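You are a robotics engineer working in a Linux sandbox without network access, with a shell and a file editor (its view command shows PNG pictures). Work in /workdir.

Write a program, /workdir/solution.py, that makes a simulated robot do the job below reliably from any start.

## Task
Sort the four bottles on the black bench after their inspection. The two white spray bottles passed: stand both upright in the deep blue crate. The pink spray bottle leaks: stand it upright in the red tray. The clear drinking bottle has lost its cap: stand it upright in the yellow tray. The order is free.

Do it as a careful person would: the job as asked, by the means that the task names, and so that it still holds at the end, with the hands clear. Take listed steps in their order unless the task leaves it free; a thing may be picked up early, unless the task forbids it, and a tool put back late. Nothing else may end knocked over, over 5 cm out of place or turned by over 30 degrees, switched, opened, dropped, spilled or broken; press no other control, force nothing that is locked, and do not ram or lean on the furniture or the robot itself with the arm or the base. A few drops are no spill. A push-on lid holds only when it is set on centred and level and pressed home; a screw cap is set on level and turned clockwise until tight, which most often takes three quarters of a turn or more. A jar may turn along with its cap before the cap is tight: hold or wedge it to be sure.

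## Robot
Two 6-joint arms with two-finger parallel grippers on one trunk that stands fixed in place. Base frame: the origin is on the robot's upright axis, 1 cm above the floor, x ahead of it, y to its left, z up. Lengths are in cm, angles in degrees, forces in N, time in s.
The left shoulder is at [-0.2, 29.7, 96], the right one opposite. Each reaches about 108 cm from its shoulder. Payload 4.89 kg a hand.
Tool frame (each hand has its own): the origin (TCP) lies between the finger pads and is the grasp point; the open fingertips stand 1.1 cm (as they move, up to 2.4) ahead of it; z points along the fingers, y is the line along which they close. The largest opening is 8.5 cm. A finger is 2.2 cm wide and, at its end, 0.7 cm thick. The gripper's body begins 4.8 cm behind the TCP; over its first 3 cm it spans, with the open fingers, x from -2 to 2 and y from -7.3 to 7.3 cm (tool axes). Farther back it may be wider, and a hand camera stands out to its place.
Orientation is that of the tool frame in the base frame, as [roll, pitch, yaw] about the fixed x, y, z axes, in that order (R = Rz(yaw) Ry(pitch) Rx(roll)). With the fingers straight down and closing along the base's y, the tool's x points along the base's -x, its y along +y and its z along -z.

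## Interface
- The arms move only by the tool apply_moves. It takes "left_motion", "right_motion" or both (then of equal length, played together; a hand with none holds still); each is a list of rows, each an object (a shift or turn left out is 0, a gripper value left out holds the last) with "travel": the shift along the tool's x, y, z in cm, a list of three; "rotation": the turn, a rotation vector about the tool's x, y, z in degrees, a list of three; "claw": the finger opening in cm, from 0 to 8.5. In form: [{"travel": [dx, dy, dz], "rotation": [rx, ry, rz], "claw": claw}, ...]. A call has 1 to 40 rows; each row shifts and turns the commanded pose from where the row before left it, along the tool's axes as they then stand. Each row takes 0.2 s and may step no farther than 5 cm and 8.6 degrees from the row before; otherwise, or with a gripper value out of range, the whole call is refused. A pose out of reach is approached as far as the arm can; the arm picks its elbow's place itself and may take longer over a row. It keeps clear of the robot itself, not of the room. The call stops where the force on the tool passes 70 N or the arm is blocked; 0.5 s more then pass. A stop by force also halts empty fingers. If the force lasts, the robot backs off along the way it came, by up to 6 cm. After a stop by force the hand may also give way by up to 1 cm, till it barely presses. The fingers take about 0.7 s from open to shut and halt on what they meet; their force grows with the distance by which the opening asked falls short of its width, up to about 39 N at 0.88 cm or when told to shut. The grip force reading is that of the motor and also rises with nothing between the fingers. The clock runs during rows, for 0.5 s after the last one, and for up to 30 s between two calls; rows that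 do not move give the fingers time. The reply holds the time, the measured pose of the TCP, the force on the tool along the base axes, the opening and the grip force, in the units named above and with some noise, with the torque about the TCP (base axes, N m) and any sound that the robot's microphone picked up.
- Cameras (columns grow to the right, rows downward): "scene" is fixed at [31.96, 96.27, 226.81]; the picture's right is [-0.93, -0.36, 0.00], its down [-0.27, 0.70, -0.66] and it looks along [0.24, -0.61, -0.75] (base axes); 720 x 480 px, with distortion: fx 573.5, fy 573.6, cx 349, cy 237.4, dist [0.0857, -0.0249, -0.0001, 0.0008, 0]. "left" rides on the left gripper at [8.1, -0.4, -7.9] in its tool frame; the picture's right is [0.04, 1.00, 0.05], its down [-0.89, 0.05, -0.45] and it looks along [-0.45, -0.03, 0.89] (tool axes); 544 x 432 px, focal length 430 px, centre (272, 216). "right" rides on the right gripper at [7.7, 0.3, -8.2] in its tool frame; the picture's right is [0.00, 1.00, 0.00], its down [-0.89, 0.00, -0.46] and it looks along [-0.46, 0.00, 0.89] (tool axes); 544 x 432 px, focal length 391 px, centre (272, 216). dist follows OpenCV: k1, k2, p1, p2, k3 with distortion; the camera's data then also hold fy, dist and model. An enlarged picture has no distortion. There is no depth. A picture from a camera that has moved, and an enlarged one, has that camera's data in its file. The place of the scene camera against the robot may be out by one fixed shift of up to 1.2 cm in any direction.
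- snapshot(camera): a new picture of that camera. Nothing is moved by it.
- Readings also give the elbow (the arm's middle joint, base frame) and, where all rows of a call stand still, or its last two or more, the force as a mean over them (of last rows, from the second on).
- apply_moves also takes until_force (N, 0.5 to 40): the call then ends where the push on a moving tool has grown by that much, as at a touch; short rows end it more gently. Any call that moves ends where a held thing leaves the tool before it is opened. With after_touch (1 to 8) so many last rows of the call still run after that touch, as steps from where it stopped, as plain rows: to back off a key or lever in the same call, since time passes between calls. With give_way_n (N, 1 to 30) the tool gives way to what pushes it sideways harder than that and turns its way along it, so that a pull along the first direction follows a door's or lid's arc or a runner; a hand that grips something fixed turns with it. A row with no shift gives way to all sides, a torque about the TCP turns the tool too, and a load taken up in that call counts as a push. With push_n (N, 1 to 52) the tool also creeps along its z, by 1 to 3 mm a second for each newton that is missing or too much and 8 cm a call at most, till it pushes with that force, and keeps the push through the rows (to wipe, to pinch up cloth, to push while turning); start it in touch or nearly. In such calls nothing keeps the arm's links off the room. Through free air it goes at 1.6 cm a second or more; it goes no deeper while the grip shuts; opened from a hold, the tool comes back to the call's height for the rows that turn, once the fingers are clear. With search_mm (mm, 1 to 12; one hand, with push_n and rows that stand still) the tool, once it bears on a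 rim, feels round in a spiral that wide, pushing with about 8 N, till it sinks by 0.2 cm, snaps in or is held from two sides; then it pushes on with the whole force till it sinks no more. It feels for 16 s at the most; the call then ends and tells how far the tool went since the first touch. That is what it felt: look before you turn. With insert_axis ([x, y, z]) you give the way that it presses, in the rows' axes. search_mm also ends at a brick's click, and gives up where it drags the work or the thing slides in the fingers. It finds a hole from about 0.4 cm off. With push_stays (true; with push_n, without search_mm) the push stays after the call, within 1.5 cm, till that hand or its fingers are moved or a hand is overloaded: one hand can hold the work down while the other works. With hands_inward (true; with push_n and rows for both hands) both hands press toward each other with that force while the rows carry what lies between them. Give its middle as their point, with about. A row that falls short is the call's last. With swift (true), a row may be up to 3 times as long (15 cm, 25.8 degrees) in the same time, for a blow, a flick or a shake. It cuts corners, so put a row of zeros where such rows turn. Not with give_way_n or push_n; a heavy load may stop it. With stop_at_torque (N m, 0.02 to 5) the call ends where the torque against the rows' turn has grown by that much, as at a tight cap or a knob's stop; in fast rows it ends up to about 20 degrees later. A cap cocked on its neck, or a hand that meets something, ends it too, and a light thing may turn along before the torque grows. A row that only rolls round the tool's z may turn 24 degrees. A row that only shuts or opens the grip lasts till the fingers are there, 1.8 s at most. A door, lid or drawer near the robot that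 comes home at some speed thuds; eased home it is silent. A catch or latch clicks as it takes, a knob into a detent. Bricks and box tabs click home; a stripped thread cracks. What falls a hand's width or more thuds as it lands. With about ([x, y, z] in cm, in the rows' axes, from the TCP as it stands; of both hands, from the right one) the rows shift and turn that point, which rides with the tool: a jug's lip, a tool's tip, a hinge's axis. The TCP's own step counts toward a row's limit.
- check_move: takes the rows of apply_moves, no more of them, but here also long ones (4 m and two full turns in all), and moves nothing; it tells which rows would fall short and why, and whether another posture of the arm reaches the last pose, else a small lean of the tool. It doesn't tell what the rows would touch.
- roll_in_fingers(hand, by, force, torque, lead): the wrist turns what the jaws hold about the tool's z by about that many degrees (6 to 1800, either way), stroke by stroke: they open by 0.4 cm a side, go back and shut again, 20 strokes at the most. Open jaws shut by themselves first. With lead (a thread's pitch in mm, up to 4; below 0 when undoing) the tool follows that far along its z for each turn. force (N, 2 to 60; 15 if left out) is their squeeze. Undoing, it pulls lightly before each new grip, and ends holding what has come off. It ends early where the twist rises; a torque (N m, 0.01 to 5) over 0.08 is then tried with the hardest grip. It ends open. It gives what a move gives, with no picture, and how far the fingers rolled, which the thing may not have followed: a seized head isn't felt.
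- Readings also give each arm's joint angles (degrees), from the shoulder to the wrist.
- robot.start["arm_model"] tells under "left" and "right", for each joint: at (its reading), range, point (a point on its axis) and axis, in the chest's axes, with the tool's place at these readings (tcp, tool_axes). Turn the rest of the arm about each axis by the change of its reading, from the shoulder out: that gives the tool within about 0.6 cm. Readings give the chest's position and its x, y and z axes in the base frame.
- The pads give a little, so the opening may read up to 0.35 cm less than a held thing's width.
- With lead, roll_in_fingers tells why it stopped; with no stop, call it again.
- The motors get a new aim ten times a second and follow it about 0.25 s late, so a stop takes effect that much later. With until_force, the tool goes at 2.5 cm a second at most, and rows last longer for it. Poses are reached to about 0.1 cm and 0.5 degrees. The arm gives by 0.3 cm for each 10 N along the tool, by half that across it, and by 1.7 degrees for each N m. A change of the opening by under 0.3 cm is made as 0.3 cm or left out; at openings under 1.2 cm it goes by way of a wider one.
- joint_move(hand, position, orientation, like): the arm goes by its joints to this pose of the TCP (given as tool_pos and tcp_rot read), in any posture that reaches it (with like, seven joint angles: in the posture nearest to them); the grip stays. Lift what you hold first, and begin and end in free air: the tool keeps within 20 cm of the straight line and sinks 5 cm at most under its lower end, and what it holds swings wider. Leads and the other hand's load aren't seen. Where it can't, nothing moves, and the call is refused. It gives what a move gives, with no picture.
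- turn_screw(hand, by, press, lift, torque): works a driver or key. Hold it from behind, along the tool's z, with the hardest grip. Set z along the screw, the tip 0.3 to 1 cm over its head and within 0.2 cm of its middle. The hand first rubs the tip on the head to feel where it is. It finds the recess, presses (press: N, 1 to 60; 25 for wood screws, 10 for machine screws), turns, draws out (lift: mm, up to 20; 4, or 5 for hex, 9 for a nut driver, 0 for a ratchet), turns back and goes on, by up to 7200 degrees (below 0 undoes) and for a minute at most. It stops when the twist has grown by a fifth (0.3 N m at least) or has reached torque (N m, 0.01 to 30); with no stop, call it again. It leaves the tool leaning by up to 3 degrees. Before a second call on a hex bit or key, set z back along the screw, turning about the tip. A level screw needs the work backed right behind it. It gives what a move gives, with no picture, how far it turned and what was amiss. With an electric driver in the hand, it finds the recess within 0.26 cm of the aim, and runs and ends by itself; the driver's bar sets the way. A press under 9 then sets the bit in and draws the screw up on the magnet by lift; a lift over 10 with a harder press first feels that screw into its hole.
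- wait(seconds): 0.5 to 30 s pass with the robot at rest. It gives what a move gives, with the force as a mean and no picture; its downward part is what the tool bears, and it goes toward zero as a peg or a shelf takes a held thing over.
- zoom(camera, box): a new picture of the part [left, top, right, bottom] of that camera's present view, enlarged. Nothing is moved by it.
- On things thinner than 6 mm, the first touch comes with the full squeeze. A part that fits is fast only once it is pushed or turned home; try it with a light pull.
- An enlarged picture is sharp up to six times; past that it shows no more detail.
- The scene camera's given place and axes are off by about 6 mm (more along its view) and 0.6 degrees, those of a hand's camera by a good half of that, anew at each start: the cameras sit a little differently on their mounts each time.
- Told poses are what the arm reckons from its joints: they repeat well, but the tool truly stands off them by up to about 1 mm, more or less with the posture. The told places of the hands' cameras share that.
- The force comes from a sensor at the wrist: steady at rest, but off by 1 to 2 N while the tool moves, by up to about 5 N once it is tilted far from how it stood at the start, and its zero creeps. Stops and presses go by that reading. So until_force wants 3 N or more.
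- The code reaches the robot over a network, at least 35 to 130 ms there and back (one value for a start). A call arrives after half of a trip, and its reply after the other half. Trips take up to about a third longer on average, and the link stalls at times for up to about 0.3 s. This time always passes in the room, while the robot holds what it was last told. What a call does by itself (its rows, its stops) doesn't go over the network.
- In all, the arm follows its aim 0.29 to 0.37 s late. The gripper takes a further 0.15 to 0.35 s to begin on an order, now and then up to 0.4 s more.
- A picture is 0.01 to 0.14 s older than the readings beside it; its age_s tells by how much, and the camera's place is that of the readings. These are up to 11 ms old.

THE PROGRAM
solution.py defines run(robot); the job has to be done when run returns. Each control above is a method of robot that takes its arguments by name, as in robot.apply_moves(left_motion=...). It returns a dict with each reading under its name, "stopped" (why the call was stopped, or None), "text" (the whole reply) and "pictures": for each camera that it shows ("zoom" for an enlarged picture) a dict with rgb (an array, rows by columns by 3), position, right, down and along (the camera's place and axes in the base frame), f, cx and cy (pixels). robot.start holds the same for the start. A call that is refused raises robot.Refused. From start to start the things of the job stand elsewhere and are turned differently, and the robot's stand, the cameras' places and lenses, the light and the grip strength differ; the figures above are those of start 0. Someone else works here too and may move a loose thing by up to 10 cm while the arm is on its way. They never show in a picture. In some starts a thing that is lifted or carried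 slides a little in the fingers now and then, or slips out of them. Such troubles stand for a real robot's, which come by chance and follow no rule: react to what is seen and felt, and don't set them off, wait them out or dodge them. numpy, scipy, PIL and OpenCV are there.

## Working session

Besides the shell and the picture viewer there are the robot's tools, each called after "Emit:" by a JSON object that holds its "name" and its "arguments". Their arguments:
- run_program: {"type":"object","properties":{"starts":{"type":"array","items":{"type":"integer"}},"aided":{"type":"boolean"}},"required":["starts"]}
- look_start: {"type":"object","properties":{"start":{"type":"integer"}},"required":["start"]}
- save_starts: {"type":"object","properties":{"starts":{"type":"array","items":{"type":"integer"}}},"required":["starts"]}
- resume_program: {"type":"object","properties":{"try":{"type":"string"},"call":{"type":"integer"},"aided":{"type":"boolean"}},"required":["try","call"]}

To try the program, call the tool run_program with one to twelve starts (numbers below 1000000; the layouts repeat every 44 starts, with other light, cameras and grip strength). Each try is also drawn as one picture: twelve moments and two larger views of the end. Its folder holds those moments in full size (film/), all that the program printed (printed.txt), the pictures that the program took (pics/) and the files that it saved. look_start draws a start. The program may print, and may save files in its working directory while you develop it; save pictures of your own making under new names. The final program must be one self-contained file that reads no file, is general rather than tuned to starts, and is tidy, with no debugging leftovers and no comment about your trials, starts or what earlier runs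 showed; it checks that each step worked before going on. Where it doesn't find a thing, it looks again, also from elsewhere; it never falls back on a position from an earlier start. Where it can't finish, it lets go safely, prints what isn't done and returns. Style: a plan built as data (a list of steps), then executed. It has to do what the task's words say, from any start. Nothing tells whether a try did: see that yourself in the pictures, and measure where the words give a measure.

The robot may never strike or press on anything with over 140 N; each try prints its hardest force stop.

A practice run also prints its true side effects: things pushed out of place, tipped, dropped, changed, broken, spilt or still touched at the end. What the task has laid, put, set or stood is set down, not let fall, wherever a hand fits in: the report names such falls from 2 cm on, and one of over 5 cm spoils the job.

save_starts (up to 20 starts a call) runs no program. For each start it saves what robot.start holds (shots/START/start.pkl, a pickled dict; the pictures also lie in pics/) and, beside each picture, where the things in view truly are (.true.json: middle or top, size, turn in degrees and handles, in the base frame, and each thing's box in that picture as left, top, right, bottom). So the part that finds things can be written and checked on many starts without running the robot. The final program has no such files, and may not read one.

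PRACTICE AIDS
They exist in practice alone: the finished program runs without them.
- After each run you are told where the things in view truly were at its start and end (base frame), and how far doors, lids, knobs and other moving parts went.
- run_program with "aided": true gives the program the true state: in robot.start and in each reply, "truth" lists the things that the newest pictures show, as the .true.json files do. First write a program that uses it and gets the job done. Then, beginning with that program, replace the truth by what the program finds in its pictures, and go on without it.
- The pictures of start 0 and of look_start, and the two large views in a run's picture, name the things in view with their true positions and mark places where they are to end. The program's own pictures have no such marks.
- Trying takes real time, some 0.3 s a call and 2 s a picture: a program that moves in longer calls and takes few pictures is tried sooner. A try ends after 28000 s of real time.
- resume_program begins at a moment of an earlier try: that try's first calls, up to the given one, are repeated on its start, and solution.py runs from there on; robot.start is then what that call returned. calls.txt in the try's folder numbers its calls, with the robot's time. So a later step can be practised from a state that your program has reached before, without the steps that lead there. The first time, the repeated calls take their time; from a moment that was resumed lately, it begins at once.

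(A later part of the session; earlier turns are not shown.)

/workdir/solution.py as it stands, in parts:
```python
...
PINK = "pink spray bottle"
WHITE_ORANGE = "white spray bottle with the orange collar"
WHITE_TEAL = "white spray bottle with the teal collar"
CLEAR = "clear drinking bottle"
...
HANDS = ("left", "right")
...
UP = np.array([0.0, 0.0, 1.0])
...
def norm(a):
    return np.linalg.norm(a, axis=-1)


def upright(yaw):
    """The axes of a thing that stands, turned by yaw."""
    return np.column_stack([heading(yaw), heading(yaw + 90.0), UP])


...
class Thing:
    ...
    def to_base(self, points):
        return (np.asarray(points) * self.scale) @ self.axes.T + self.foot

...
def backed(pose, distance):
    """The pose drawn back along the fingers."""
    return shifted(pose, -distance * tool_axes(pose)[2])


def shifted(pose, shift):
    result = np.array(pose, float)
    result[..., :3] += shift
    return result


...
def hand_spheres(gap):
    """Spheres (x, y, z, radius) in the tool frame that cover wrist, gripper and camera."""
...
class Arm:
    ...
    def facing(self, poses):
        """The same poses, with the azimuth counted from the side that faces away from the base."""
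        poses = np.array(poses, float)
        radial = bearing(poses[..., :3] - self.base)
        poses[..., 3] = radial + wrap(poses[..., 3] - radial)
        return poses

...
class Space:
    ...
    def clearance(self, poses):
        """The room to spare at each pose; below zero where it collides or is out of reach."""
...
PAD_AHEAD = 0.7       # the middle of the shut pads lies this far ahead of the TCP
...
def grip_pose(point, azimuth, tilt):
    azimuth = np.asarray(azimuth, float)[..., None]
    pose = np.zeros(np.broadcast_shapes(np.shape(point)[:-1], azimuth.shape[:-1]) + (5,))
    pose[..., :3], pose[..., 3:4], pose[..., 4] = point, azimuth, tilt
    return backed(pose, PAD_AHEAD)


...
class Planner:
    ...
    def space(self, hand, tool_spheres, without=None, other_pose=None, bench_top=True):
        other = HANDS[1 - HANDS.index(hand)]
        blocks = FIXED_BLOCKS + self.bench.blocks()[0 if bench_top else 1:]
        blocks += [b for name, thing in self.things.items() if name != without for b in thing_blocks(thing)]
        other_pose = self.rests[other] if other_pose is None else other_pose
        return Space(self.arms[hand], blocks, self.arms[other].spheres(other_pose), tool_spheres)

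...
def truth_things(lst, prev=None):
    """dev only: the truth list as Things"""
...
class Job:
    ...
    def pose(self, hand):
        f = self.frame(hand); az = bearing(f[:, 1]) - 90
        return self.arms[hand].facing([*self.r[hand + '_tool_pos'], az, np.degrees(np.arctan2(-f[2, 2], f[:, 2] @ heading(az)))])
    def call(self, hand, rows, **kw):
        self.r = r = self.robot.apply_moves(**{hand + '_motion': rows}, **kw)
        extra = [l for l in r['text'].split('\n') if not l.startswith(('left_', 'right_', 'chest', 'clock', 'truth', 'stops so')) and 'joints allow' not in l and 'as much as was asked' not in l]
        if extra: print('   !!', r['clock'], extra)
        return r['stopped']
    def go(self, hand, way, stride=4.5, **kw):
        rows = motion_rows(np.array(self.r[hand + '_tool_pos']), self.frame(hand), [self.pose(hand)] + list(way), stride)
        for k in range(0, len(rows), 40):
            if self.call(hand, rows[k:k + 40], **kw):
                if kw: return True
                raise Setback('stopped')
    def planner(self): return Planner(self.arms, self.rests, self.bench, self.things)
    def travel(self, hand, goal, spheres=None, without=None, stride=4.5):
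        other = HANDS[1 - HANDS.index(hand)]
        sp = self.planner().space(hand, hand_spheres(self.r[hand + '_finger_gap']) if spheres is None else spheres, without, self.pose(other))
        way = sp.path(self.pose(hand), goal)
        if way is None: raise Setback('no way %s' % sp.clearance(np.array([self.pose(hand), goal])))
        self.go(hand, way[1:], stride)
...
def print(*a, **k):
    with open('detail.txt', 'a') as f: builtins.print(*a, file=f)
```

```bash
cd /workdir; for d in runs/006_*; do echo == $d; grep -h '!!\|MOVED\|trouble\|SETBACK\|sorted\|^survey' $d/detail.txt | grep -v 'MOVED left' | cut -c1-170; grep down $d/detail.txt | sed 's/.*off \[\(.*\)\] tilt \([0-9]*\).*/[\1]t\2/' | tr '\n' ' '; echo; done
```

```text
== runs/006_start0
sorted [True, True, True, True]
[-0.   0.1 -0. ]t0 [ 0.  -0.  -0.6]t0 [0. 0. 0.]t0 [-0.  0. -0.]t0 [-0.1 -0.   0. ]t0 
== runs/006_start11
sorted [True, True, True, True]
[-0.1  0.  -0. ]t0 [ 0.1 -0.  -0.3]t0 [-0.1 -0.1 -0.3]t1 [ 0. -0. -0.]t0 
== runs/006_start12
sorted [True, True, True, True]
[ 0.1  0.  -0.5]t1 [ 0.  -0.  -0.1]t0 [-0.  -0.1 -0.1]t1 [ 0.   0.1 -0. ]t0 [0.  0.1 0. ]t0 [-0.   0.1  0. ]t0 
== runs/006_start14
sorted [True, True, True, True]
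[-0.1 -0.1 -0.5]t0 [ 0.1  0.1 -0.1]t1 [-0.1  0.  -0.1]t1 [-0.   0.1 -0.2]t1 
== runs/006_start17
sorted [True, False, True, True]
[-0.2  0.  -0.3]t1 [0. 0. 0.]t0 [ 0.1  0.1 -0.1]t1 [-0. -0. -0.]t0 
== runs/006_start2
sorted [True, True, True, True]
[0.1 0.  0. ]t1 [ 0.1 -0.2 -0.1]t0 [-0.1 -0.  -0. ]t0 [-0. -0.  0.]t1 [-0.  0. -0.]t0 
== runs/006_start21
sorted [True, True, True, True]
[-0.  -0.1 -1.6]t1 [ 0.1 -0.  -0. ]t1 [ 0.1 -0.1 -0.5]t0 [ 0.1 -0.  -0. ]t0 [-0.1 -0.1 -0.8]t0 
== runs/006_start24
sorted [True, True, True, True]
[ 0.1 -0.1 -0.1]t0 [ 0.   0.  -0.1]t0 [-0. -0.  0.]t0 [-0.2 -0.1 -0.3]t0 [-0.1 -0.  -0. ]t0 [ 0.3  0.  -0.3]t1 
== runs/006_start3
sorted [True, True, True, True]
[ 0.1 -0.  -0. ]t0 [ 0.1 -0.1 -0.3]t1 [ 0.2 -0.1 -0.1]t1 [ 0.1 -0.  -0.2]t1 
== runs/006_start6
sorted [True, True, True, True]
[ 0.1  0.  -0.5]t0 [-0.  0. -0.]t0 [ 0.  -0.1 -0. ]t0 [ 0.1 -0.1 -0.1]t0 [ 0.1  0.  -0.1]t0 [0. 0. 0.]t0 
== runs/006_start7
sorted [False, True, True, True]
[ 0.  -0.  -0.6]t0 [-0.  -0.1 -0.1]t0 [ 0.2 -0.  -0.1]t1 
== runs/006_start9
   !! 61.3 ['stopped in row 5 (left hand): the held thing left the tool; the commanded pose is now the measured one']
   trouble 61.3 off [ 21.8  -2.6 -12.7] tilt 89 h -0.8 gap 0.0 g 27.5 Fz 0.2
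   trouble2 64.0 off [ 21.8  -2.6 -12.7] tilt 89 h -0.8 gap 0.0 g 28.4 Fz 0.0
SETBACK stopped
   !! 85.0 ['stopped in row 5 (right hand): the held thing left the tool; the commanded pose is now the measured one']
   trouble 85.0 off [-0.1  0.3 -4.9] tilt 0 h 0.0 gap 0.0 g 28.4 Fz -0.3
   trouble2 87.8 off [-0.1  0.4 -5. ] tilt 0 h 0.0 gap 0.0 g 28.0 Fz -0.4
SETBACK stopped
   !! 132.1 ['stopped in row 1 (left hand): the held thing left the tool; the commanded pose is now the measured one']
   trouble 132.1 off [-0.1 -0.1 -5.1] tilt 0 h 0.0 gap 0.0 g 28.2 Fz 0.8
   trouble2 134.9 off [-0.1 -0.1 -5.1] tilt 0 h 0.0 gap 0.0 g 28.4 Fz 0.6
SETBACK stopped
   !! 151.7 ['stopped in row 5 (left hand): the held thing left the tool; the commanded pose is now the measured one']
   MOVED trouble red tray [64.5  5.6 98.2] [59.  10.  98.2] 6 tilt 0
   MOVED trouble blue crate [76.9 35.7 98.2] [76.9 36.2 98.2] -1 tilt 0
   trouble 151.7 off [  2.1   9.9 -12.9] tilt 85 h -0.8 gap 0.0 g 28.5 Fz 0.8
   MOVED trouble2 red tray [59.  10.  98.2] [57.2  9.6 98.2] -2 tilt 0
   trouble2 154.4 off [  1.2  10.4 -12.6] tilt 91 h -0.5 gap 0.0 g 28.7 Fz 0.5
SETBACK stopped
sorted [False, False, True, False]
[-0.1  0.1 -0. ]t0 [ 0.1  0.  -0. ]t1 
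```

```bash
cd /workdir; grep -v 'standoff\|half\|trouble2\| at ' runs/006_start9/detail.txt | cut -c1-130; sed -n 32,46p runs/006_start9/calls.txt | cut -c1-200; head -8 runs/006_start21/detail.txt
```

```text
white spray bottle with the orange collar left 55.0 0 blue crate
   lifted 59.5 off [-0.1 -0.   0.1] tilt 0 h 5.0 gap 2.41 g 34.7 Fz -8.4
   !! 61.3 ['stopped in row 5 (left hand): the held thing left the tool; the commanded pose is now the measured one']
   trouble 61.3 off [ 21.8  -2.6 -12.7] tilt 89 h -0.8 gap 0.0 g 27.5 Fz 0.2
SETBACK stopped
white spray bottle with the teal collar right 67.0 0 None
   !! 85.0 ['stopped in row 5 (right hand): the held thing left the tool; the commanded pose is now the measured one']
   trouble 85.0 off [-0.1  0.3 -4.9] tilt 0 h 0.0 gap 0.0 g 28.4 Fz -0.3
SETBACK stopped
white spray bottle with the teal collar right 67.0 0 None
   lifted 103.5 off [-0.  0. -0.] tilt 0 h 4.9 gap 2.41 g 35.3 Fz -7.6
   over 106.9 off [-0.1  0.1 -0. ] tilt 0 h 4.9 gap 2.41 g 35.0 Fz -8.1
   down 111.1 off [-0.1  0.1 -0. ] tilt 0 h 0.0 gap 2.41 g 34.5 Fz -4.5
   left 114.8 off [ 3.8  0.1 -9.3] tilt 0 h 0.0 gap 6.08 g 0.1 Fz 0.2
white spray bottle with the teal collar left 55.0 0 blue crate
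   lifted 131.3 off [-0.1  0.1 -5.1] tilt 0 h 0.0 gap 2.24 g 1.0 Fz 0.8
   !! 132.1 ['stopped in row 1 (left hand): the held thing left the tool; the commanded pose is now the measured one']
   trouble 132.1 off [-0.1 -0.1 -5.1] tilt 0 h 0.0 gap 0.0 g 28.2 Fz 0.8
SETBACK stopped
white spray bottle with the teal collar left 55.0 0 blue crate
   lifted 149.8 off [-0.2 -0.  -3.6] tilt 1 h 1.4 gap 2.41 g 34.7 Fz -6.9
   !! 151.7 ['stopped in row 5 (left hand): the held thing left the tool; the commanded pose is now the measured one']
   MOVED trouble red tray [64.5  5.6 98.2] [59.  10.  98.2] 6 tilt 0
   MOVED trouble blue crate [76.9 35.7 98.2] [76.9 36.2 98.2] -1 tilt 0
   trouble 151.7 off [  2.1   9.9 -12.9] tilt 85 h -0.8 gap 0.0 g 28.5 Fz 0.8
SETBACK stopped
pink spray bottle left 45.0 0 red tray
   lifted 169.0 off [-0.1  0.   0. ] tilt 1 h 5.0 gap 2.41 g 34.7 Fz -8.0
   over 173.6 off [-0.   0.  -0.1] tilt 1 h 9.5 gap 2.41 g 35.0 Fz -8.3
   down 178.3 off [ 0.1  0.  -0. ] tilt 1 h 0.4 gap 2.41 g 34.9 Fz -7.4
   left 182.0 off [ 7.2  0.2 -7.1] tilt 0 h 0.4 gap 6.08 g 0.0 Fz -0.8
sorted [False, False, True, False]
32 51.7 s snapshot
33 51.8 s snapshot
34 53.5 s apply_moves
35 53.6 s snapshot
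36 53.7 s snapshot
37 55.5 s apply_moves
38 55.5 s snapshot
39 55.6 s snapshot
40 57.8 s apply_moves
41 59.5 s apply_moves
42 59.6 s snapshot
43 59.7 s snapshot
44 61.3 s apply_moves
45 61.4 s snapshot
46 61.5 s snapshot
clear drinking bottle right 55.0 55 yellow tray
   standoff 54.7 off [ 5.8 -0.2 -8. ] tilt 0 h 0.0 gap 6.99 g 0.0 Fz 0.0
   half 56.6 off [ 2.8  0.1 -4.2] tilt 0 h 0.0 gap 7.03 g 0.1 Fz 0.2
   at 58.7 off [-0. -0. -0.] tilt 0 h 0.0 gap 6.99 g 0.0 Fz 0.1
   lifted 62.8 off [-0.  -0.2 -0.7] tilt 1 h 4.3 gap 2.69 g 36.0 Fz -5.5
   over 67.9 off [-0.  -0.2 -1.6] tilt 1 h 7.9 gap 2.56 g 36.1 Fz -5.0
   down 72.0 off [-0.  -0.1 -1.6] tilt 1 h 0.4 gap 2.56 g 35.3 Fz -2.6
   left 75.7 off [ 5.6 -0.2 -9.8] tilt 0 h 0.4 gap 6.01 g 0.0 Fz -0.9
```

View /workdir/runs/006_start9/film.png

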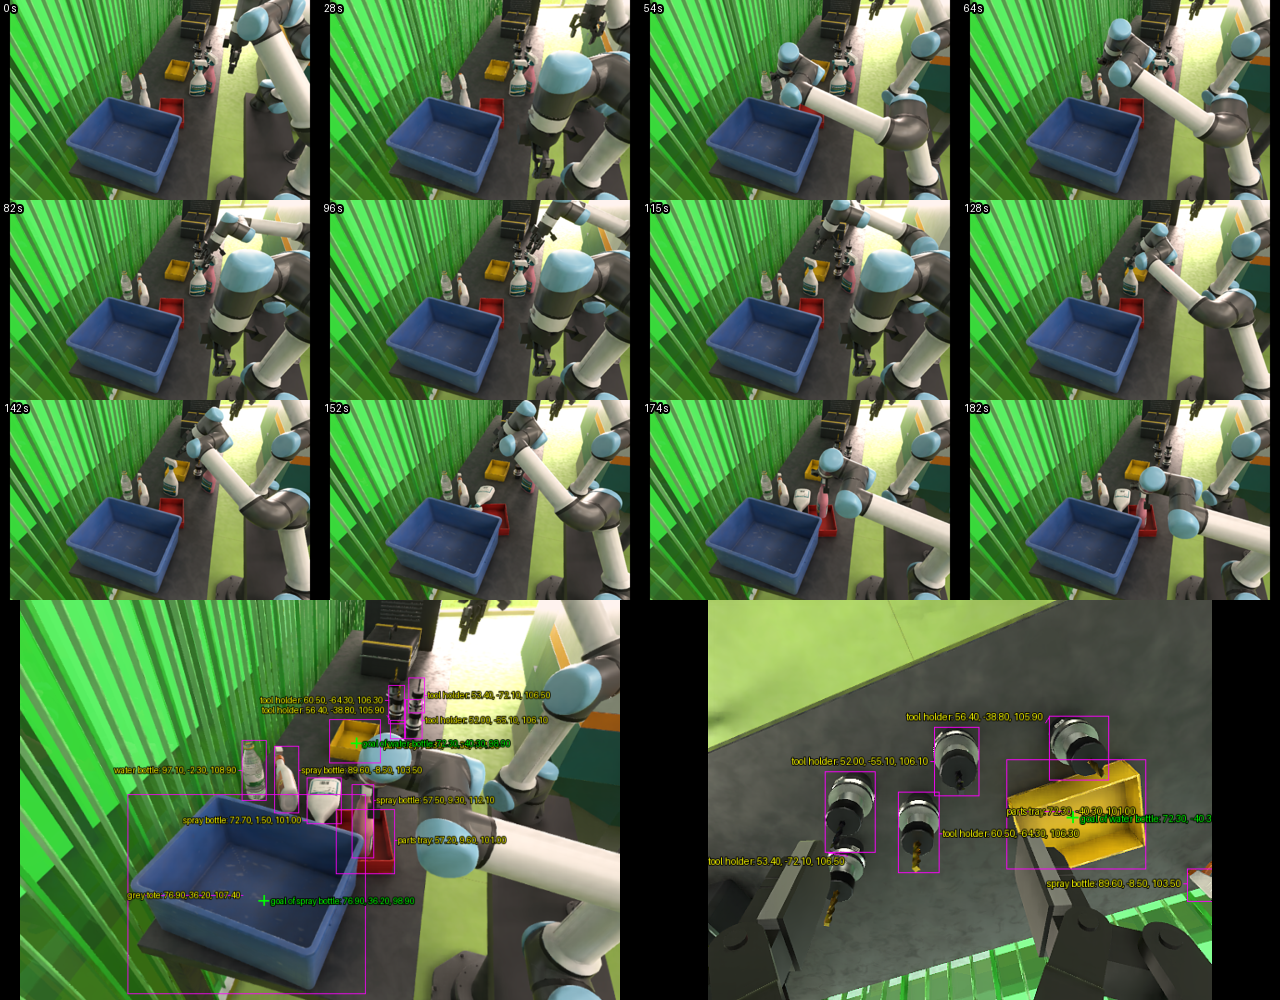

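```bash
cd /workdir; cat > dev/exp2.py <<'E'
def run(robot):
    j = Job(robot)
    for h in HANDS: j.travel(h, j.rests[h])
    hand='left'; arm=j.arms[hand]; name=WHITE_TEAL
    def state(tag):
        s=robot.snapshot(camera='scene'); j.things.update(truth_things(s['truth'], j.things)); b=j.things[name]; p=j.pose(hand)
        print(tag, j.r['clock'], ((b.foot-backed(p,-PAD_AHEAD)[:3])@upright(p[3])).round(1), 't',b.tilt,'gap',j.r[hand+'_finger_gap'],'g',j.r[hand+'_grip_force'],'Fz',j.r[hand+'_wrist_force'][2])
    j.call(hand,[{'claw':4.7}])
    first=True
    for tilt,z,lift in ((8,19.2,1),(8,19.2,1),(30,19,1),(30,19,1),(40,19.8,1),(40,19.8,1),(8,21.2,0),(8,17.5,0)):
        b=j.things[name]
        if b.tilt>5: break
        g=arm.facing(grip_pose(b.to_base((0,0,z)), b.yaw-90, tilt))
        if first: j.travel(hand, backed(g,8)); first=False
        else: j.go(hand,[backed(g,8)])
        j.go(hand,[g],2); j.call(hand,[{'claw':0},{}]); state(f'shut {tilt} {z}')
        if lift:
            try:
                for dz in (5,10,15):
                    j.go(hand,[shifted(g,UP*dz)],2); state('  up')
                j.go(hand,[shifted(g,UP*5)],3)
                j.go(hand,[shifted(g,-UP)],1,until_force=4)
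            except Setback: state('  lost')
        j.call(hand,[{'claw':4.7}]); j.go(hand,[backed(j.pose(hand),8)],3); state('  off')
E
cat dev/{p0_head,p1_motion,p3_plan,truth,aided1,exp2,quiet}.py > solution.py
```

```text
(no output)
```

Emit:
{"name": "run_program", "arguments": {"starts": [9], "aided": true}}

```text
start 9: the program ran to its end; ended at 104 s after 78 calls; force stops 0; side effects: spray is still touched; spray trigger is still touched; picture: runs/007_start9/film.png
truly, at the start (base frame, cm): spray bottle middle [47.0, -26.7, 111.7], turned 137.0 degrees; parts tray middle [64.5, 5.6, 101.0], turned 104.0 degrees; spray bottle middle [80.3, 8.3, 111.7], turned 125.0 degrees; grey tote middle [76.9, 35.7, 107.4], turned -4.0 degrees; spray bottle middle [53.3, -19.4, 111.7], turned -161.0 degrees; water bottle middle [97.1, -2.3, 108.9], turned -113.0 degrees; parts tray middle [72.3, -40.3, 101.0], turned 90.0 degrees; spray bottle trigger middle [49.7, -29.2, 120.7], turned to -0.0 degrees (shut 0.0, open 20.0); third spray bottle trigger middle [56.7, -18.2, 120.7], turned to -0.0 degrees (shut 0.0, open 20.0)
truly, at the end (base frame, cm): spray bottle middle [47.0, -26.7, 111.7], turned 137.0 degrees; parts tray middle [64.5, 5.6, 101.0], turned 104.0 degrees; spray bottle middle [80.3, 8.3, 111.7], turned 125.0 degrees; grey tote middle [76.9, 35.7, 107.4], turned -4.0 degrees; spray bottle middle [51.2, -13.7, 116.3], turned -149.0 degrees; water bottle middle [97.1, -2.3, 108.9], turned -113.0 degrees; parts tray middle [72.3, -40.3, 101.0], turned 90.0 degrees; third spray bottle trigger middle [55.3, -12.1, 125.0], turned to -0.0 degrees (shut 0.0, open 20.0); tool holder middle [56.4, -38.8, 105.9], turned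 -68.0 degrees; tool holder middle [52.0, -55.1, 106.1], turned -62.0 degrees; tool holder middle [53.4, -72.1, 106.5], turned -78.0 degrees; tool holder middle [60.5, -64.3, 106.3], turned -51.0 degrees
truly, parts that move: spray bottle trigger turns from 0 (shut) to 20 (open) degrees: -0 at the start, -0 to -0 on the way, -0 at the end; third spray bottle trigger turns from 0 (shut) to 20 (open) degrees: -0 at the start, -0 to -0 on the way, -0 at the end
```

```bash
cd /workdir; cat runs/007*/detail.txt
```

```text
shut 8 19.2 16.0 [  0.   -0.1 -19.2] t 0 gap 3.05 g 34.3 Fz -0.4
  up 17.8 [ -0.1  -0.1 -19.2] t 0 gap 3.05 g 34.8 Fz -8.9
  up 19.7 [ -0.   -0.1 -19.6] t 0 gap 3.0 g 34.6 Fz -8.6
  up 21.5 [ -0.   -0.1 -19.5] t 0 gap 3.0 g 34.5 Fz -9.1
  off 29.6 [  7.9  -0.1 -20.7] t 0 gap 4.73 g 0.1 Fz -1.1
shut 8 19.2 34.7 [  0.1  -0.  -19.1] t 0 gap 3.05 g 35.1 Fz -0.6
  up 36.5 [  0.1   0.  -19.1] t 0 gap 3.05 g 34.5 Fz -9.8
  up 38.3 [  0.1  -0.2 -19.1] t 0 gap 3.05 g 34.8 Fz -9.0
  up 40.2 [  0.2  -0.1 -19.1] t 0 gap 3.05 g 35.4 Fz -9.2
  off 48.4 [  8.1  -0.1 -20.2] t 0 gap 4.68 g 0.0 Fz -0.8
shut 30 19 53.9 [  0.   -0.1 -19. ] t 0 gap 3.11 g 35.3 Fz -0.4
  up 55.8 [  0.   0. -19.] t 1 gap 3.11 g 35.2 Fz -8.9
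  up 57.6 [  0.1  -0.1 -19.1] t 1 gap 3.11 g 35.1 Fz -8.8
  up 59.4 [  0.   -0.1 -19.1] t 0 gap 3.11 g 34.4 Fz -8.9
  off 67.5 [  6.1  -0.  -23.4] t 0 gap 4.68 g 0.1 Fz -1.1
shut 30 19 72.6 [ -0.   -0.1 -19. ] t 0 gap 3.11 g 35.2 Fz -0.1
  up 74.4 [  0.   -0.1 -19. ] t 0 gap 3.11 g 34.3 Fz -9.0
  up 76.2 [ -0.1  -0.1 -19. ] t 0 gap 3.11 g 34.1 Fz -9.2
  up 78.0 [  0.   -0.1 -19. ] t 0 gap 3.11 g 34.5 Fz -9.1
  off 86.3 [  6.8  -0.  -23. ] t 0 gap 4.68 g 0.1 Fz -0.8
shut 40 19.8 91.6 [ -0.1  -0.  -19.8] t 0 gap 3.25 g 34.6 Fz -0.9
  up 93.4 [  0.1  -0.7 -22.3] t 7 gap 3.39 g 34.9 Fz -8.8
  up 95.2 [  0.1  -0.7 -22.3] t 6 gap 3.39 g 34.9 Fz -8.9
  up 97.1 [  0.   -0.7 -22.3] t 7 gap 3.39 g 34.5 Fz -8.4
  off 104.4 [  1.   -0.2 -22.9] t 6 gap 4.68 g 0.0 Fz -8.5
```

```bash
cd /workdir; cat > dev/exp2.py <<'E'
def run(robot):
    j = Job(robot)
    for h in HANDS: j.travel(h, j.rests[h])
    def state(tag):
        j.things.update(truth_things(j.r['truth'], j.things)); b=j.things[name]; p=j.pose(hand)
        return f"{tag} {((b.to_base((0,0,z))-backed(p,-PAD_AHEAD)[:3])@upright(p[3])).round(1)} t{b.tilt} gap {j.r[hand+'_finger_gap']} g{j.r[hand+'_grip_force']:.0f}"
    for hand,name,turn,tilt,z,n in SERIES:
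        arm=j.arms[hand]
        print(name,turn,tilt,z)
        j.call(hand,[{'claw':4.7}])
        for k in range(n):
            b=j.things[name]
            if b.tilt>5: break
            g=arm.facing(grip_pose(b.to_base((0,0,z)), b.yaw+turn if name!=CLEAR else turn, tilt))
            if k==0: j.travel(hand, backed(g,8)); home=g
            else: j.go(hand,[backed(g,6)])
            j.go(hand,[g],3); j.call(hand,[{'claw':0}]); out=[]
            try:
                j.go(hand,[shifted(g,UP*12)],3); out.append(state('up'))
                j.go(hand,[shifted(home,UP*10)],3); out.append(state('|'))
                j.go(hand,[shifted(home,UP*5)],3)
                j.go(hand,[shifted(home,-UP)],1,until_force=4)
            except Setback: out.append(state('lost'))
            out.append(state('| dn'))
            j.call(hand,[{'claw':4.7}]); p=j.pose(hand); q=p.copy(); q[2]=home[2]
            j.go(hand,[q,backed(q,6)],3); state('off')
            print(j.r['clock'],*out)
        j.travel(hand,j.rests[hand])
SERIES=[('left',WHITE_TEAL,-90,45,19.8,16),('left',WHITE_ORANGE,0,36,19.6,12)]
E
cat dev/{p0_head,p1_motion,p3_plan,truth,aided1,exp2,quiet}.py > solution.py
```

```text
(no output)
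```

Emit:
{"name": "run_program", "arguments": {"starts": [9], "aided": true}}

```text
start 9: the program ran to its end; ended at 483 s after 258 calls; force stops 2, the hardest at 70 N; side effects: none; picture: runs/008_start9/film.png
truly, at the start (base frame, cm): spray bottle middle [47.0, -26.7, 111.7], turned 137.0 degrees; parts tray middle [64.5, 5.6, 101.0], turned 104.0 degrees; spray bottle middle [80.3, 8.3, 111.7], turned 125.0 degrees; grey tote middle [76.9, 35.7, 107.4], turned -4.0 degrees; spray bottle middle [53.3, -19.4, 111.7], turned -161.0 degrees; water bottle middle [97.1, -2.3, 108.9], turned -113.0 degrees; parts tray middle [72.3, -40.3, 101.0], turned 90.0 degrees; spray bottle trigger middle [49.7, -29.2, 120.7], turned to -0.0 degrees (shut 0.0, open 20.0); third spray bottle trigger middle [56.7, -18.2, 120.7], turned to -0.0 degrees (shut 0.0, open 20.0)
truly, at the end (base frame, cm): spray bottle middle [47.0, -26.7, 111.7], turned 137.0 degrees; parts tray middle [64.5, 5.6, 101.0], turned 104.0 degrees; spray bottle middle [80.4, 8.4, 111.7], turned 125.0 degrees; grey tote middle [76.6, 37.1, 107.4], turned -5.0 degrees; spray bottle middle [53.4, -19.6, 111.7], turned -160.0 degrees; water bottle middle [97.1, -2.3, 108.9], turned -113.0 degrees; parts tray middle [72.3, -40.3, 101.0], turned 90.0 degrees; spray bottle trigger middle [49.7, -29.2, 120.7], turned to -0.0 degrees (shut 0.0, open 20.0); tool holder middle [52.0, -55.1, 106.1], turned -62.0 degrees; tool holder middle [53.4, -72.1, 106.5], turned -78.0 degrees; tool holder middle [56.4, -38.8, 105.9], turned -68.0 degrees; tool holder middle [60.5, -64.3, 106.3], turned -51.0 degrees; third spray bottle trigger middle [56.8, -18.3, 120.7], turned to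 -0.0 degrees (shut 0.0, open 20.0)
truly, parts that move: spray bottle trigger turns from 0 (shut) to 20 (open) degrees: -0 at the start, -0 to -0 on the way, -0 at the end; third spray bottle trigger turns from 0 (shut) to 20 (open) degrees: -0 at the start, -0 to -0 on the way, -0 at the end
```

```bash
cd /workdir; cat runs/008*/detail.txt | cut -c1-150
```

```text
white spray bottle with the teal collar -90 45 19.8
27.5 up [ 0.  -0.1  0. ] t1 gap 3.25 g36 | [-0.  -0.2 -0.4] t2 gap 3.25 g35 | dn [-0.  -0.2 -0.3] t1 gap 3.25 g35
43.9 up [ 0.1 -0.1  0. ] t0 gap 3.25 g35 | [ 0.1 -0.1  0.1] t1 gap 3.25 g35 | dn [ 0.1 -0.   0. ] t0 gap 3.25 g34
60.8 up [-0.  -0.  -0.2] t1 gap 3.25 g35 | [ 0.  -0.1 -0.1] t1 gap 3.25 g35 | dn [ 0.  -0.  -0.2] t1 gap 3.25 g34
77.5 up [ 0.1 -0.1  0. ] t0 gap 3.25 g35 | [ 0.  -0.1  0. ] t0 gap 3.25 g35 | dn [ 0.2 -0.1  0. ] t0 gap 3.25 g35
92.8 up [ 0.4 -0.5 -2.6] t5 gap 3.36 g35 | [ 0.4 -0.5 -2.6] t6 gap 3.36 g35 | dn [ 0.5 -0.5 -2.6] t5 gap 3.36 g34
110.3 up [ 0.5 -0.2  0.1] t1 gap 3.19 g35 | [ 0.4 -0.1  0. ] t1 gap 3.19 g34 | dn [ 0.5 -0.1  0.2] t1 gap 3.19 g35
126.7 up [0.1 0.  0. ] t1 gap 3.25 g35 | [ 0.1 -0.1  0.1] t0 gap 3.25 g35 | dn [ 0.1 -0.1  0.1] t0 gap 3.25 g35
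142.8 up [-0.  -0.1 -0.3] t1 gap 3.25 g35 | [ 0.1 -0.1 -0.4] t1 gap 3.25 g35 | dn [ 0.  -0.1 -0.4] t1 gap 3.25 g34
158.4 up [ 0.7 -0.3 -2.7] t5 gap 3.33 g35 | [ 0.7 -0.4 -2.7] t5 gap 3.33 g34 | dn [ 0.7 -0.4 -2.7] t5 gap 3.33 g35
175.0 up [ 0.  -0.1 -0. ] t1 gap 3.25 g34 | [ 0.  -0.1  0.1] t1 gap 3.25 g35 | dn [ 0.1 -0.1  0.1] t1 gap 3.25 g35
191.5 up [ 0.2 -0.1 -0.4] t0 gap 3.25 g35 | [ 0.1 -0.1 -0.5] t1 gap 3.25 g35 | dn [ 0.2 -0.1 -0.5] t1 gap 3.25 g34
208.5 up [ 0. -0.  0.] t0 gap 3.25 g35 | [-0.  -0.1  0. ] t0 gap 3.25 g35 | dn [ 0.  -0.  -0.1] t0 gap 3.25 g35
225.1 up [ 0.2 -0.1 -0.1] t0 gap 3.25 g35 | [ 0.1 -0.  -0.1] t1 gap 3.25 g35 | dn [ 0.2  0.  -0. ] t0 gap 3.25 g35
241.8 up [ 0.2 -0.   0. ] t0 gap 3.25 g35 | [ 0.2 -0.2 -0.1] t1 gap 3.25 g34 | dn [ 0.2 -0.1 -0. ] t0 gap 3.25 g34
257.9 up [ 0.1 -0.1 -0. ] t0 gap 3.25 g34 | [ 0.1 -0.1  0. ] t1 gap 3.25 g35 | dn [ 0.1 -0.1  0. ] t0 gap 3.25 g35
274.1 up [ 0.2 -0.1 -0. ] t0 gap 3.25 g35 | [ 0.2 -0.1  0. ] t0 gap 3.25 g35 | dn [ 0.2 -0.1  0. ] t0 gap 3.25 g35
white spray bottle with the orange collar 0 36 19.6
298.8 up [ 0.3 -0.1 -0.1] t2 gap 3.25 g35 | [ 0.2 -0.2 -0.1] t1 gap 3.25 g34 | dn [ 0.1 -0.2 -0.1] t1 gap 3.25 g35
313.5 up [ 0.4 -0.2 -4.2] t1 gap 3.28 g35 | [ 0.4 -0.1 -4.2] t1 gap 3.28 g35 | dn [ 0.4 -0.1 -4.2] t1 gap 3.28 g35
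329.9 up [ 0.1 -0.1 -0.1] t1 gap 3.25 g35 | [ 0.1 -0.2 -0.1] t1 gap 3.25 g35 | dn [ 0.1 -0.1  0. ] t0 gap 3.25 g35
347.1 up [ 0.2 -0.1  0.1] t1 gap 3.16 g35 | [ 0.2 -0.1  0.1] t1 gap 3.16 g35 | dn [-0.2 -0.1  0.1] t3 gap 3.08 g34
   !! 352.8 ['stopped in row 1 (left hand): the force on the tool passed its limit at 70 N (the readings are from after the stop); the commanded pose 
364.2 up [-0.1 -0.  -0.8] t1 gap 3.25 g34 | [-0.2 -0.1 -0.8] t1 gap 3.25 g35 | dn [-0.2 -0.1 -0.7] t1 gap 3.25 g35
380.7 up [ 0.1 -0.   0.1] t4 gap 3.11 g35 | [ 0.1 -0.  -0. ] t4 gap 3.11 g34 | dn [ 0.2 -0.1  0.1] t2 gap 3.11 g34
   !! 385.9 ['stopped in row 1 (left hand): the force on the tool passed its limit at 70 N (the readings are from after the stop); the commanded pose 
397.4 up [-0.4 -0.  -0.1] t7 gap 3.08 g35 | [-0.3 -0.1 -0.2] t7 gap 3.08 g34 | dn [-0.3 -0.  -0. ] t5 gap 3.08 g35
413.0 up [ 1.1 -0.2 -3.5] t1 gap 3.28 g34 | [ 1.  -0.2 -3.5] t1 gap 3.28 g35 | dn [ 0.9 -0.1 -3.4] t1 gap 3.28 g35
430.0 up [ 0.1 -0.1  0. ] t0 gap 3.25 g35 | [ 0.  -0.1  0. ] t0 gap 3.25 g35 | dn [ 0.1 -0.1  0. ] t0 gap 3.25 g34
445.8 up [-0.   0.  -0.1] t1 gap 3.25 g34 | [-0. -0.  0.] t0 gap 3.25 g34 | dn [ 0.   0.  -0.1] t1 gap 3.25 g35
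461.6 up [ 0.1 -0.  -0.1] t0 gap 3.25 g35 | [ 0.  -0.1 -0.1] t0 gap 3.25 g35 | dn [-0.1 -0.  -1.2] t0 gap 3.25 g35
478.3 up [0.1 0.  0. ] t0 gap 3.25 g35 | [0.  0.  0.1] t0 gap 3.25 g35 | dn [0.  0.1 0. ] t1 gap 3.25 g35
```

```bash
cd /workdir; cat > dev/exp2.py <<'E'
def run(robot):
    j = Job(robot)
    for h in HANDS: j.travel(h, j.rests[h])
    key=int(round(j.things[CLEAR].foot[0]))
    def state(tag):
        j.things.update(truth_things(j.r['truth'], j.things)); b=j.things[name]; p=j.pose(hand)
        o=((b.to_base((0,0,z))-backed(p,-ahead)[:3])@upright(p[3])).round(1)
        return f"{tag}{o} t{b.tilt} gap{j.r[hand+'_finger_gap']}" if norm(o)>0.35 or tag else '.'
    for name,turn,tilt,z,ahead,gap,n in SERIES[key]:
        def gp(b,az): return arm.facing(backed(grip_pose(b.to_base((0,0,z)), az, tilt),ahead-PAD_AHEAD))
        b=j.things[name]; best=(-9,)
        if b.tilt>5: continue
        for hand in HANDS:
            arm=j.arms[hand]; sp=j.planner().space(hand,hand_spheres(gap),name)
            for az in (np.arange(-180.,180,5) if name==CLEAR else [b.yaw+turn,b.yaw-turn]):
                g=gp(b,az); best=max(best,(sp.clearance(np.array([g,backed(g,8),shifted(g,UP*10)])).min(),hand,az))
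        c,hand,az=best; arm=j.arms[hand]
        print('\n',name,turn,tilt,z,hand,round(c,1),round(az))
        if c<0.3: continue
        other=HANDS[1-HANDS.index(hand)]
        j.travel(other,j.rests[other])
        j.call(hand,[{'claw':gap}])
        for k in range(n):
            b=j.things[name]
            if b.tilt>5: break
            g=gp(b,az)
            if k==0: j.travel(hand, backed(g,8)); home=g
            j.go(hand,[g],3); j.call(hand,[{'claw':0}])
            if k==0: print(state('shut'),j.r[hand+'_wrist_force'],end=' '); robot.snapshot(camera=hand); robot.snapshot(camera='scene')
            try:
                j.go(hand,[shifted(g,UP*10),shifted(home,UP*8)],3); print(state(''),end=' ')
                p=j.pose(hand); j.go(hand,[shifted(p,-UP*(j.things[name].foot[2]-j.bench.height+0.1))],3)
            except Setback: print(state('LOST'),end=' ')
            j.call(hand,[{'claw':gap}]); state('')
        p=j.pose(hand); q=p.copy(); q[2]=home[2]
        if j.things[name].tilt<5: j.go(hand,[q,backed(q,8)],3)
        j.travel(hand,j.rests[hand])
SERIES={97:[(CLEAR,0,30,9.5,0.3,8.5,16),(PINK,0,36,19.0,1.2,6,12),(WHITE_TEAL,60,45,19.3,1.0,4.5,0)],
 76:[(CLEAR,0,36,11.5,0.3,8.5,14),(WHITE_TEAL,0,45,19.2,1.2,6,14),(PINK,180,30,19.2,1.2,6,4)],
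 95:[(CLEAR,0,45,16.5,0.7,8.5,14),(WHITE_TEAL,180,36,19.2,1.3,6,4),(WHITE_ORANGE,25,36,19.2,1.2,7,12)],
 75:[(CLEAR,0,45,18.5,0.7,8.5,14),(PINK,0,28,19.0,1.1,6,8),(PINK,35,45,19.2,1.2,7,8)]}
E
cat dev/{p0_head,p1_motion,p3_plan,truth,aided1,exp2,quiet}.py > solution.py
```

```text
(no output)
```

Emit:
{"name": "run_program", "arguments": {"starts": [9,13,5,21], "aided": true}}

```text
start 9: the program crashed; ended at 9 s after 4 calls; force stops 0; side effects: none; picture: runs/009_start9/film.png
truly, at the start (base frame, cm): spray bottle middle [47.0, -26.7, 111.7], turned 137.0 degrees; parts tray middle [64.5, 5.6, 101.0], turned 104.0 degrees; spray bottle middle [80.3, 8.3, 111.7], turned 125.0 degrees; grey tote middle [76.9, 35.7, 107.4], turned -4.0 degrees; spray bottle middle [53.3, -19.4, 111.7], turned -161.0 degrees; water bottle middle [97.1, -2.3, 108.9], turned -113.0 degrees; parts tray middle [72.3, -40.3, 101.0], turned 90.0 degrees; spray bottle trigger middle [49.7, -29.2, 120.7], turned to -0.0 degrees (shut 0.0, open 20.0); third spray bottle trigger middle [56.7, -18.2, 120.7], turned to -0.0 degrees (shut 0.0, open 20.0)
truly, at the end (base frame, cm): spray bottle middle [47.0, -26.7, 111.7], turned 137.0 degrees; parts tray middle [64.5, 5.6, 101.0], turned 104.0 degrees; spray bottle middle [80.3, 8.3, 111.7], turned 125.0 degrees; grey tote middle [76.9, 35.7, 107.4], turned -4.0 degrees; spray bottle middle [53.3, -19.4, 111.7], turned -161.0 degrees; water bottle middle [97.1, -2.3, 108.9], turned -113.0 degrees; parts tray middle [72.3, -40.3, 101.0], turned 90.0 degrees; spray bottle trigger middle [49.7, -29.2, 120.7], turned to -0.0 degrees (shut 0.0, open 20.0); tool holder middle [52.0, -55.1, 106.1], turned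 -62.0 degrees; tool holder middle [53.4, -72.1, 106.5], turned -78.0 degrees; tool holder middle [56.4, -38.8, 105.9], turned -68.0 degrees; tool holder middle [60.5, -64.3, 106.3], turned -51.0 degrees; third spray bottle trigger middle [56.7, -18.2, 120.7], turned to -0.0 degrees (shut 0.0, open 20.0)
truly, parts that move: spray bottle trigger turns from 0 (shut) to 20 (open) degrees: -0 at the start, -0 to -0 on the way, -0 at the end; third spray bottle trigger turns from 0 (shut) to 20 (open) degrees: -0 at the start, -0 to -0 on the way, -0 at the end
Traceback (most recent call last):
  File "solution.py", line 771, in run
    p=j.pose(hand); q=p.copy(); q[2]=home[2]
                                     ^^^^
UnboundLocalError: cannot access local variable 'home' where it is not associated with a value

start 13: the program ran to its end; ended at 295 s after 163 calls; force stops 0; side effects: spray cleaner is still touched; spray cleaner does not stay where it was left; picture: runs/009_start13/film.png
truly, at the start (base frame, cm): spray bottle middle [45.9, 36.0, 110.6], turned -67.0 degrees; parts tray middle [39.7, 54.4, 99.9], turned 58.0 degrees; spray bottle middle [81.3, 38.1, 110.6], turned 27.0 degrees; grey tote middle [43.4, 95.9, 105.9], turned 123.0 degrees; spray bottle middle [63.2, 39.0, 110.6], turned -109.0 degrees; water bottle middle [75.8, 82.0, 107.8], turned 72.0 degrees; parts tray middle [97.7, 29.9, 99.9], turned 25.0 degrees; spray bottle trigger middle [44.4, 39.3, 119.6], turned to -0.0 degrees (shut 0.0, open 20.0); third spray bottle trigger middle [64.4, 42.5, 119.6], turned to -0.0 degrees (shut 0.0, open 20.0)
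truly, at the end (base frame, cm): spray bottle middle [41.8, 54.9, 132.5], turned 20.0 degrees; parts tray middle [38.4, 55.6, 99.9], turned 52.0 degrees; spray bottle middle [81.3, 38.1, 110.6], turned 27.0 degrees; grey tote middle [43.4, 95.9, 105.9], turned 123.0 degrees; spray bottle middle [63.2, 39.1, 110.6], turned -109.0 degrees; water bottle middle [75.7, 82.0, 107.8], turned 70.0 degrees; parts tray middle [97.7, 29.9, 99.9], turned 25.0 degrees; spray bottle trigger middle [41.6, 54.7, 142.2], turned to -0.0 degrees (shut 0.0, open 20.0); third spray bottle trigger middle [64.4, 42.5, 119.6], turned to -0.0 degrees (shut 0.0, open 20.0)
truly, parts that move: spray bottle trigger turns from 0 (shut) to 20 (open) degrees: -0 at the start, -0 to -0 on the way, -0 at the end; third spray bottle trigger turns from 0 (shut) to 20 (open) degrees: -0 at the start, -0 to -0 on the way, -0 at the end; second spray bottle trigger turns from 0 (shut) to 20 (open) degrees: -0 at the start, -0 to -0 on the way, -0 at the end

start 5: the program ran to its end; ended at 264 s after 144 calls; force stops 0; side effects: water tipped; picture: runs/009_start5/film.png
truly, at the start (base frame, cm): spray bottle middle [76.3, -3.4, 111.2], turned -122.0 degrees; parts tray middle [89.7, -33.8, 100.5], turned 82.0 degrees; spray bottle middle [64.3, -12.6, 111.2], turned 94.0 degrees; grey tote middle [75.0, 38.2, 107.2], turned 11.0 degrees; spray bottle middle [53.5, -19.1, 111.2], turned 57.0 degrees; water bottle middle [95.1, 6.7, 108.4], turned 105.0 degrees; parts tray middle [61.3, 9.9, 100.5], turned -4.0 degrees; third spray bottle trigger middle [51.5, -22.2, 120.2], turned to -0.0 degrees (shut 0.0, open 20.0); second spray bottle trigger middle [64.6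, -16.2, 120.2], turned to -0.0 degrees (shut 0.0, open 20.0)
truly, at the end (base frame, cm): spray bottle middle [76.3, -3.4, 111.2], turned -122.0 degrees; parts tray middle [89.7, -33.8, 100.5], turned 82.0 degrees; spray bottle middle [64.1, -11.6, 111.2], turned 119.0 degrees; grey tote middle [74.8, 38.7, 107.2], turned 13.0 degrees; spray bottle middle [53.5, -19.1, 111.2], turned 56.0 degrees; water bottle middle [96.8, 16.6, 100.9], turned -178.0 degrees; parts tray middle [61.3, 9.9, 100.5], turned -4.0 degrees; third spray bottle trigger middle [51.5, -22.1, 120.2], turned to -0.0 degrees (shut 0.0, open 20.0)
truly, parts that move: third spray bottle trigger turns from 0 (shut) to 20 (open) degrees: -0 at the start, -0 to -0 on the way, -0 at the end; second spray bottle trigger turns from 0 (shut) to 20 (open) degrees: -0 at the start, -0 to -0 on the way, -0 at the end; spray bottle trigger turns from 0 (shut) to 20 (open) degrees: -0 at the start, -0 to -0 on the way, -0 at the end

start 21: the program ran to its end; ended at 262 s after 137 calls; force stops 0; side effects: water tipped; water was dropped, not set down; water bottle was let fall 8 cm into its place; picture: runs/009_start21/film.png
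truly, at the start (base frame, cm): spray bottle middle [60.3, -16.2, 111.0], turned -166.0 degrees; parts tray middle [54.9, 2.0, 100.2], turned -6.0 degrees; spray bottle middle [62.2, -45.6, 111.0], turned 101.0 degrees; grey tote middle [53.1, 37.1, 106.2], turned 83.0 degrees; spray bottle middle [73.1, 1.3, 111.0], turned 13.0 degrees; water bottle middle [75.0, -25.1, 108.1], turned -25.0 degrees; parts tray middle [85.1, -61.3, 100.2], turned -52.0 degrees; spray bottle trigger middle [63.9, -15.4, 120.0], turned to -0.0 degrees (shut 0.0, open 20.0); tool holder middle [48.9, -52.9, 105.1], turned -67.0 degrees; third spray bottle trigger middle [69.6, 0.5, 120.0], turned to -0.0 degrees (shut 0.0, open 20.0); tool holder middle [49.5, -62.6, 105.3], turned -139.0 degrees
truly, at the end (base frame, cm): spray bottle middle [60.5, -16.6, 111.0], turned 159.0 degrees; parts tray middle [54.9, 2.0, 100.2], turned -6.0 degrees; spray bottle middle [62.2, -45.6, 111.0], turned 101.0 degrees; grey tote middle [53.1, 37.1, 106.2], turned 83.0 degrees; spray bottle middle [73.1, 1.3, 111.0], turned 13.0 degrees; water bottle middle [73.1, -13.3, 100.7], turned 8.0 degrees; parts tray middle [85.1, -61.3, 100.2], turned -52.0 degrees; tool holder middle [48.9, -52.9, 105.1], turned -67.0 degrees; tool holder middle [49.5, -62.6, 105.3], turned -139.0 degrees; tool holder middle [55.9, -72.9, 105.5], turned -127.0 degrees
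truly, parts that move: spray bottle trigger turns from 0 (shut) to 20 (open) degrees: -0 at the start, -0 to -0 on the way, -0 at the end; third spray bottle trigger turns from 0 (shut) to 20 (open) degrees: -0 at the start, -0 to -0 on the way, -0 at the end
```

```bash
cd /workdir; for d in runs/009*; do echo; echo == $d; cat $d/detail.txt | cut -c1-450; done
```

```text
== runs/009_start13

 clear drinking bottle 0 36 11.5 left 2.8 85
shut[-0.1 -0.   0. ] t0 gap5.95 [-0.1, 0.4, -2.4]
.
   !! 25.0 ['stopped in row 6 (left hand): the held thing left the tool; the commanded pose is now the measured one']
LOST[ 0.3  0.  -9.6] t0 gap2.56
.
.
.
.
.
.
.
.
   !! 105.5 ['stopped in row 5 (left hand): the held thing left the tool; the commanded pose is now the measured one']
LOST[ 0.1  0.  -8.6] t0 gap2.64
.
.
.

 white spray bottle with the teal collar 0 45 19.2 left 3.9 71
shut[ 0.2 -0.  -0.1] t0 gap3.2 [0.9, -0.8, 1.1]
.
.
.
   !! 178.1 ['stopped in row 6 (left hand): the held thing left the tool; the commanded pose is now the measured one']
LOST[ 0.3  0.1 -7.5] t3 gap2.4
[ 0.1  0.  -3.6] t1 gap3.28
.
[-0.   0.  -0.4] t1 gap3.23
[-0.1  0.1 -0.9] t1 gap3.23
.
[-0.1  0.1 -0.8] t2 gap3.23
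[-0.   0.1 -0.5] t1 gap3.23
.
   !! 255.7 ['stopped in row 6 (left hand): the held thing left the tool; the commanded pose is now the measured one']
LOST[-0.1  0.1 -5.9] t1 gap2.4
[ 0.  -0.  -7.3] t0 gap2.4

 pink spray bottle 180 30 19.2 left 4.1 293
shut[ 0.  0. -0.] t0 gap3.07 [2.1, 0.5, 4.4]
[-1.2  0.1 -3.2] t10 gap3.28

== runs/009_start21

 clear drinking bottle 0 45 18.5 right 7.1 95
shut[-0.1 -0.  -0.2] t0 gap3.72 [0.1, 1.7, 5.0]
[-0.6  0.1 -1.2] t1 gap2.69
   !! 29.4 ['stopped in row 4 (right hand): the held thing left the tool; the commanded pose is now the measured one']
LOST[ 0.   0.1 -3.2] t0 gap2.6
[-0.7 -0.  -1.2] t1 gap2.69
   !! 46.4 ['stopped in row 4 (right hand): the held thing left the tool; the commanded pose is now the measured one']
LOST[ 0.2  0.2 -5.4] t1 gap2.12
[-0.6  0.  -1.2] t1 gap2.69
[ 0.1 -0.1 -1.9] t1 gap2.73
   !! 73.3 ['stopped in row 4 (right hand): the held thing left the tool; the commanded pose is now the measured one']
LOST[ 0.1 -0.  -2.8] t1 gap2.6
   !! 80.6 ['stopped in row 4 (right hand): the held thing left the tool; the commanded pose is now the measured one']
LOST[-0.1  0.1 -2.8] t0 gap2.65

 pink spray bottle 0 28 19.0 right 9.0 14
shut[-0.   0.  -0.1] t0 gap3.09 [-1.6, -1.4, -0.1]
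.
.
.
.
.
.
[-0.1 -0.  -7.6] t0 gap2.39
.

 pink spray bottle 35 45 19.2 right 8.8 -21
shut[ 0.2  0.3 -0.3] t2 gap4.72 [-0.7, -0.3, 2.8]
   !! 187.8 ['stopped in row 4 (right hand): the held thing left the tool; the commanded pose is now the measured one']
LOST[ 0.3 -0.1 -5.8] t3 gap2.39
[-0.  -0.  -0.4] t1 gap3.23
.
[-0.1 -0.1 -1. ] t1 gap3.23
.
.
[-0.2 -0.2 -4.4] t1 gap3.28
.

== runs/009_start5

 clear drinking bottle 0 45 16.5 left 3.5 -30
shut[ 0.1 -0.1 -0.1] t0 gap4.97 [1.2, 0.4, 5.6]
.
   !! 28.0 ['stopped in row 7 (left hand): the held thing left the tool; the commanded pose is now the measured one']
LOST[ 0.2 -0.5 -9.6] t3 gap0.48
.
.
.
[ 0.  -0.3 -0.6] t1 gap4.76
   !! 72.2 ['stopped in row 6 (left hand): the held thing left the tool; the commanded pose is now the measured one']
LOST[ 0.2 -0.1 -9.5] t1 gap2.39
.
   !! 89.1 ['stopped in row 7 (left hand): the held thing left the tool; the commanded pose is now the measured one']
LOST[ -4.6   6.6 -10.4] t46 gap2.69

 white spray bottle with the teal collar 180 36 19.2 right 5.6 57
shut[ 0.1 -0.1 -0. ] t0 gap3.13 [-1.8, -1.3, 2.2]
.
.
.
.

 white spray bottle with the orange collar 25 36 19.2 right 2.6 -61
shut[ 0.3 -0.3 -0.2] t2 gap3.61 [-0.3, -2.4, 6.1]
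[ 0.1  0.1 -0.8] t5 gap2.99
.
.
.
[-0.2 -0.  -0.3] t3 gap3.13
.
.
[-0.3 -0.  -0.4] t4 gap3.08
[-0.4 -0.  -0.2] t1 gap3.24
.
[-0.2 -0.1 -6.1] t0 gap2.39
[-0.2 -0.  -0.4] t3 gap3.08

== runs/009_start9

 clear drinking bottle 0 30 9.5 right -1.0 175

 pink spray bottle 0 36 19.0 right 0.2 -43

 white spray bottle with the teal collar 60 45 19.3 right 1.8 -41
```

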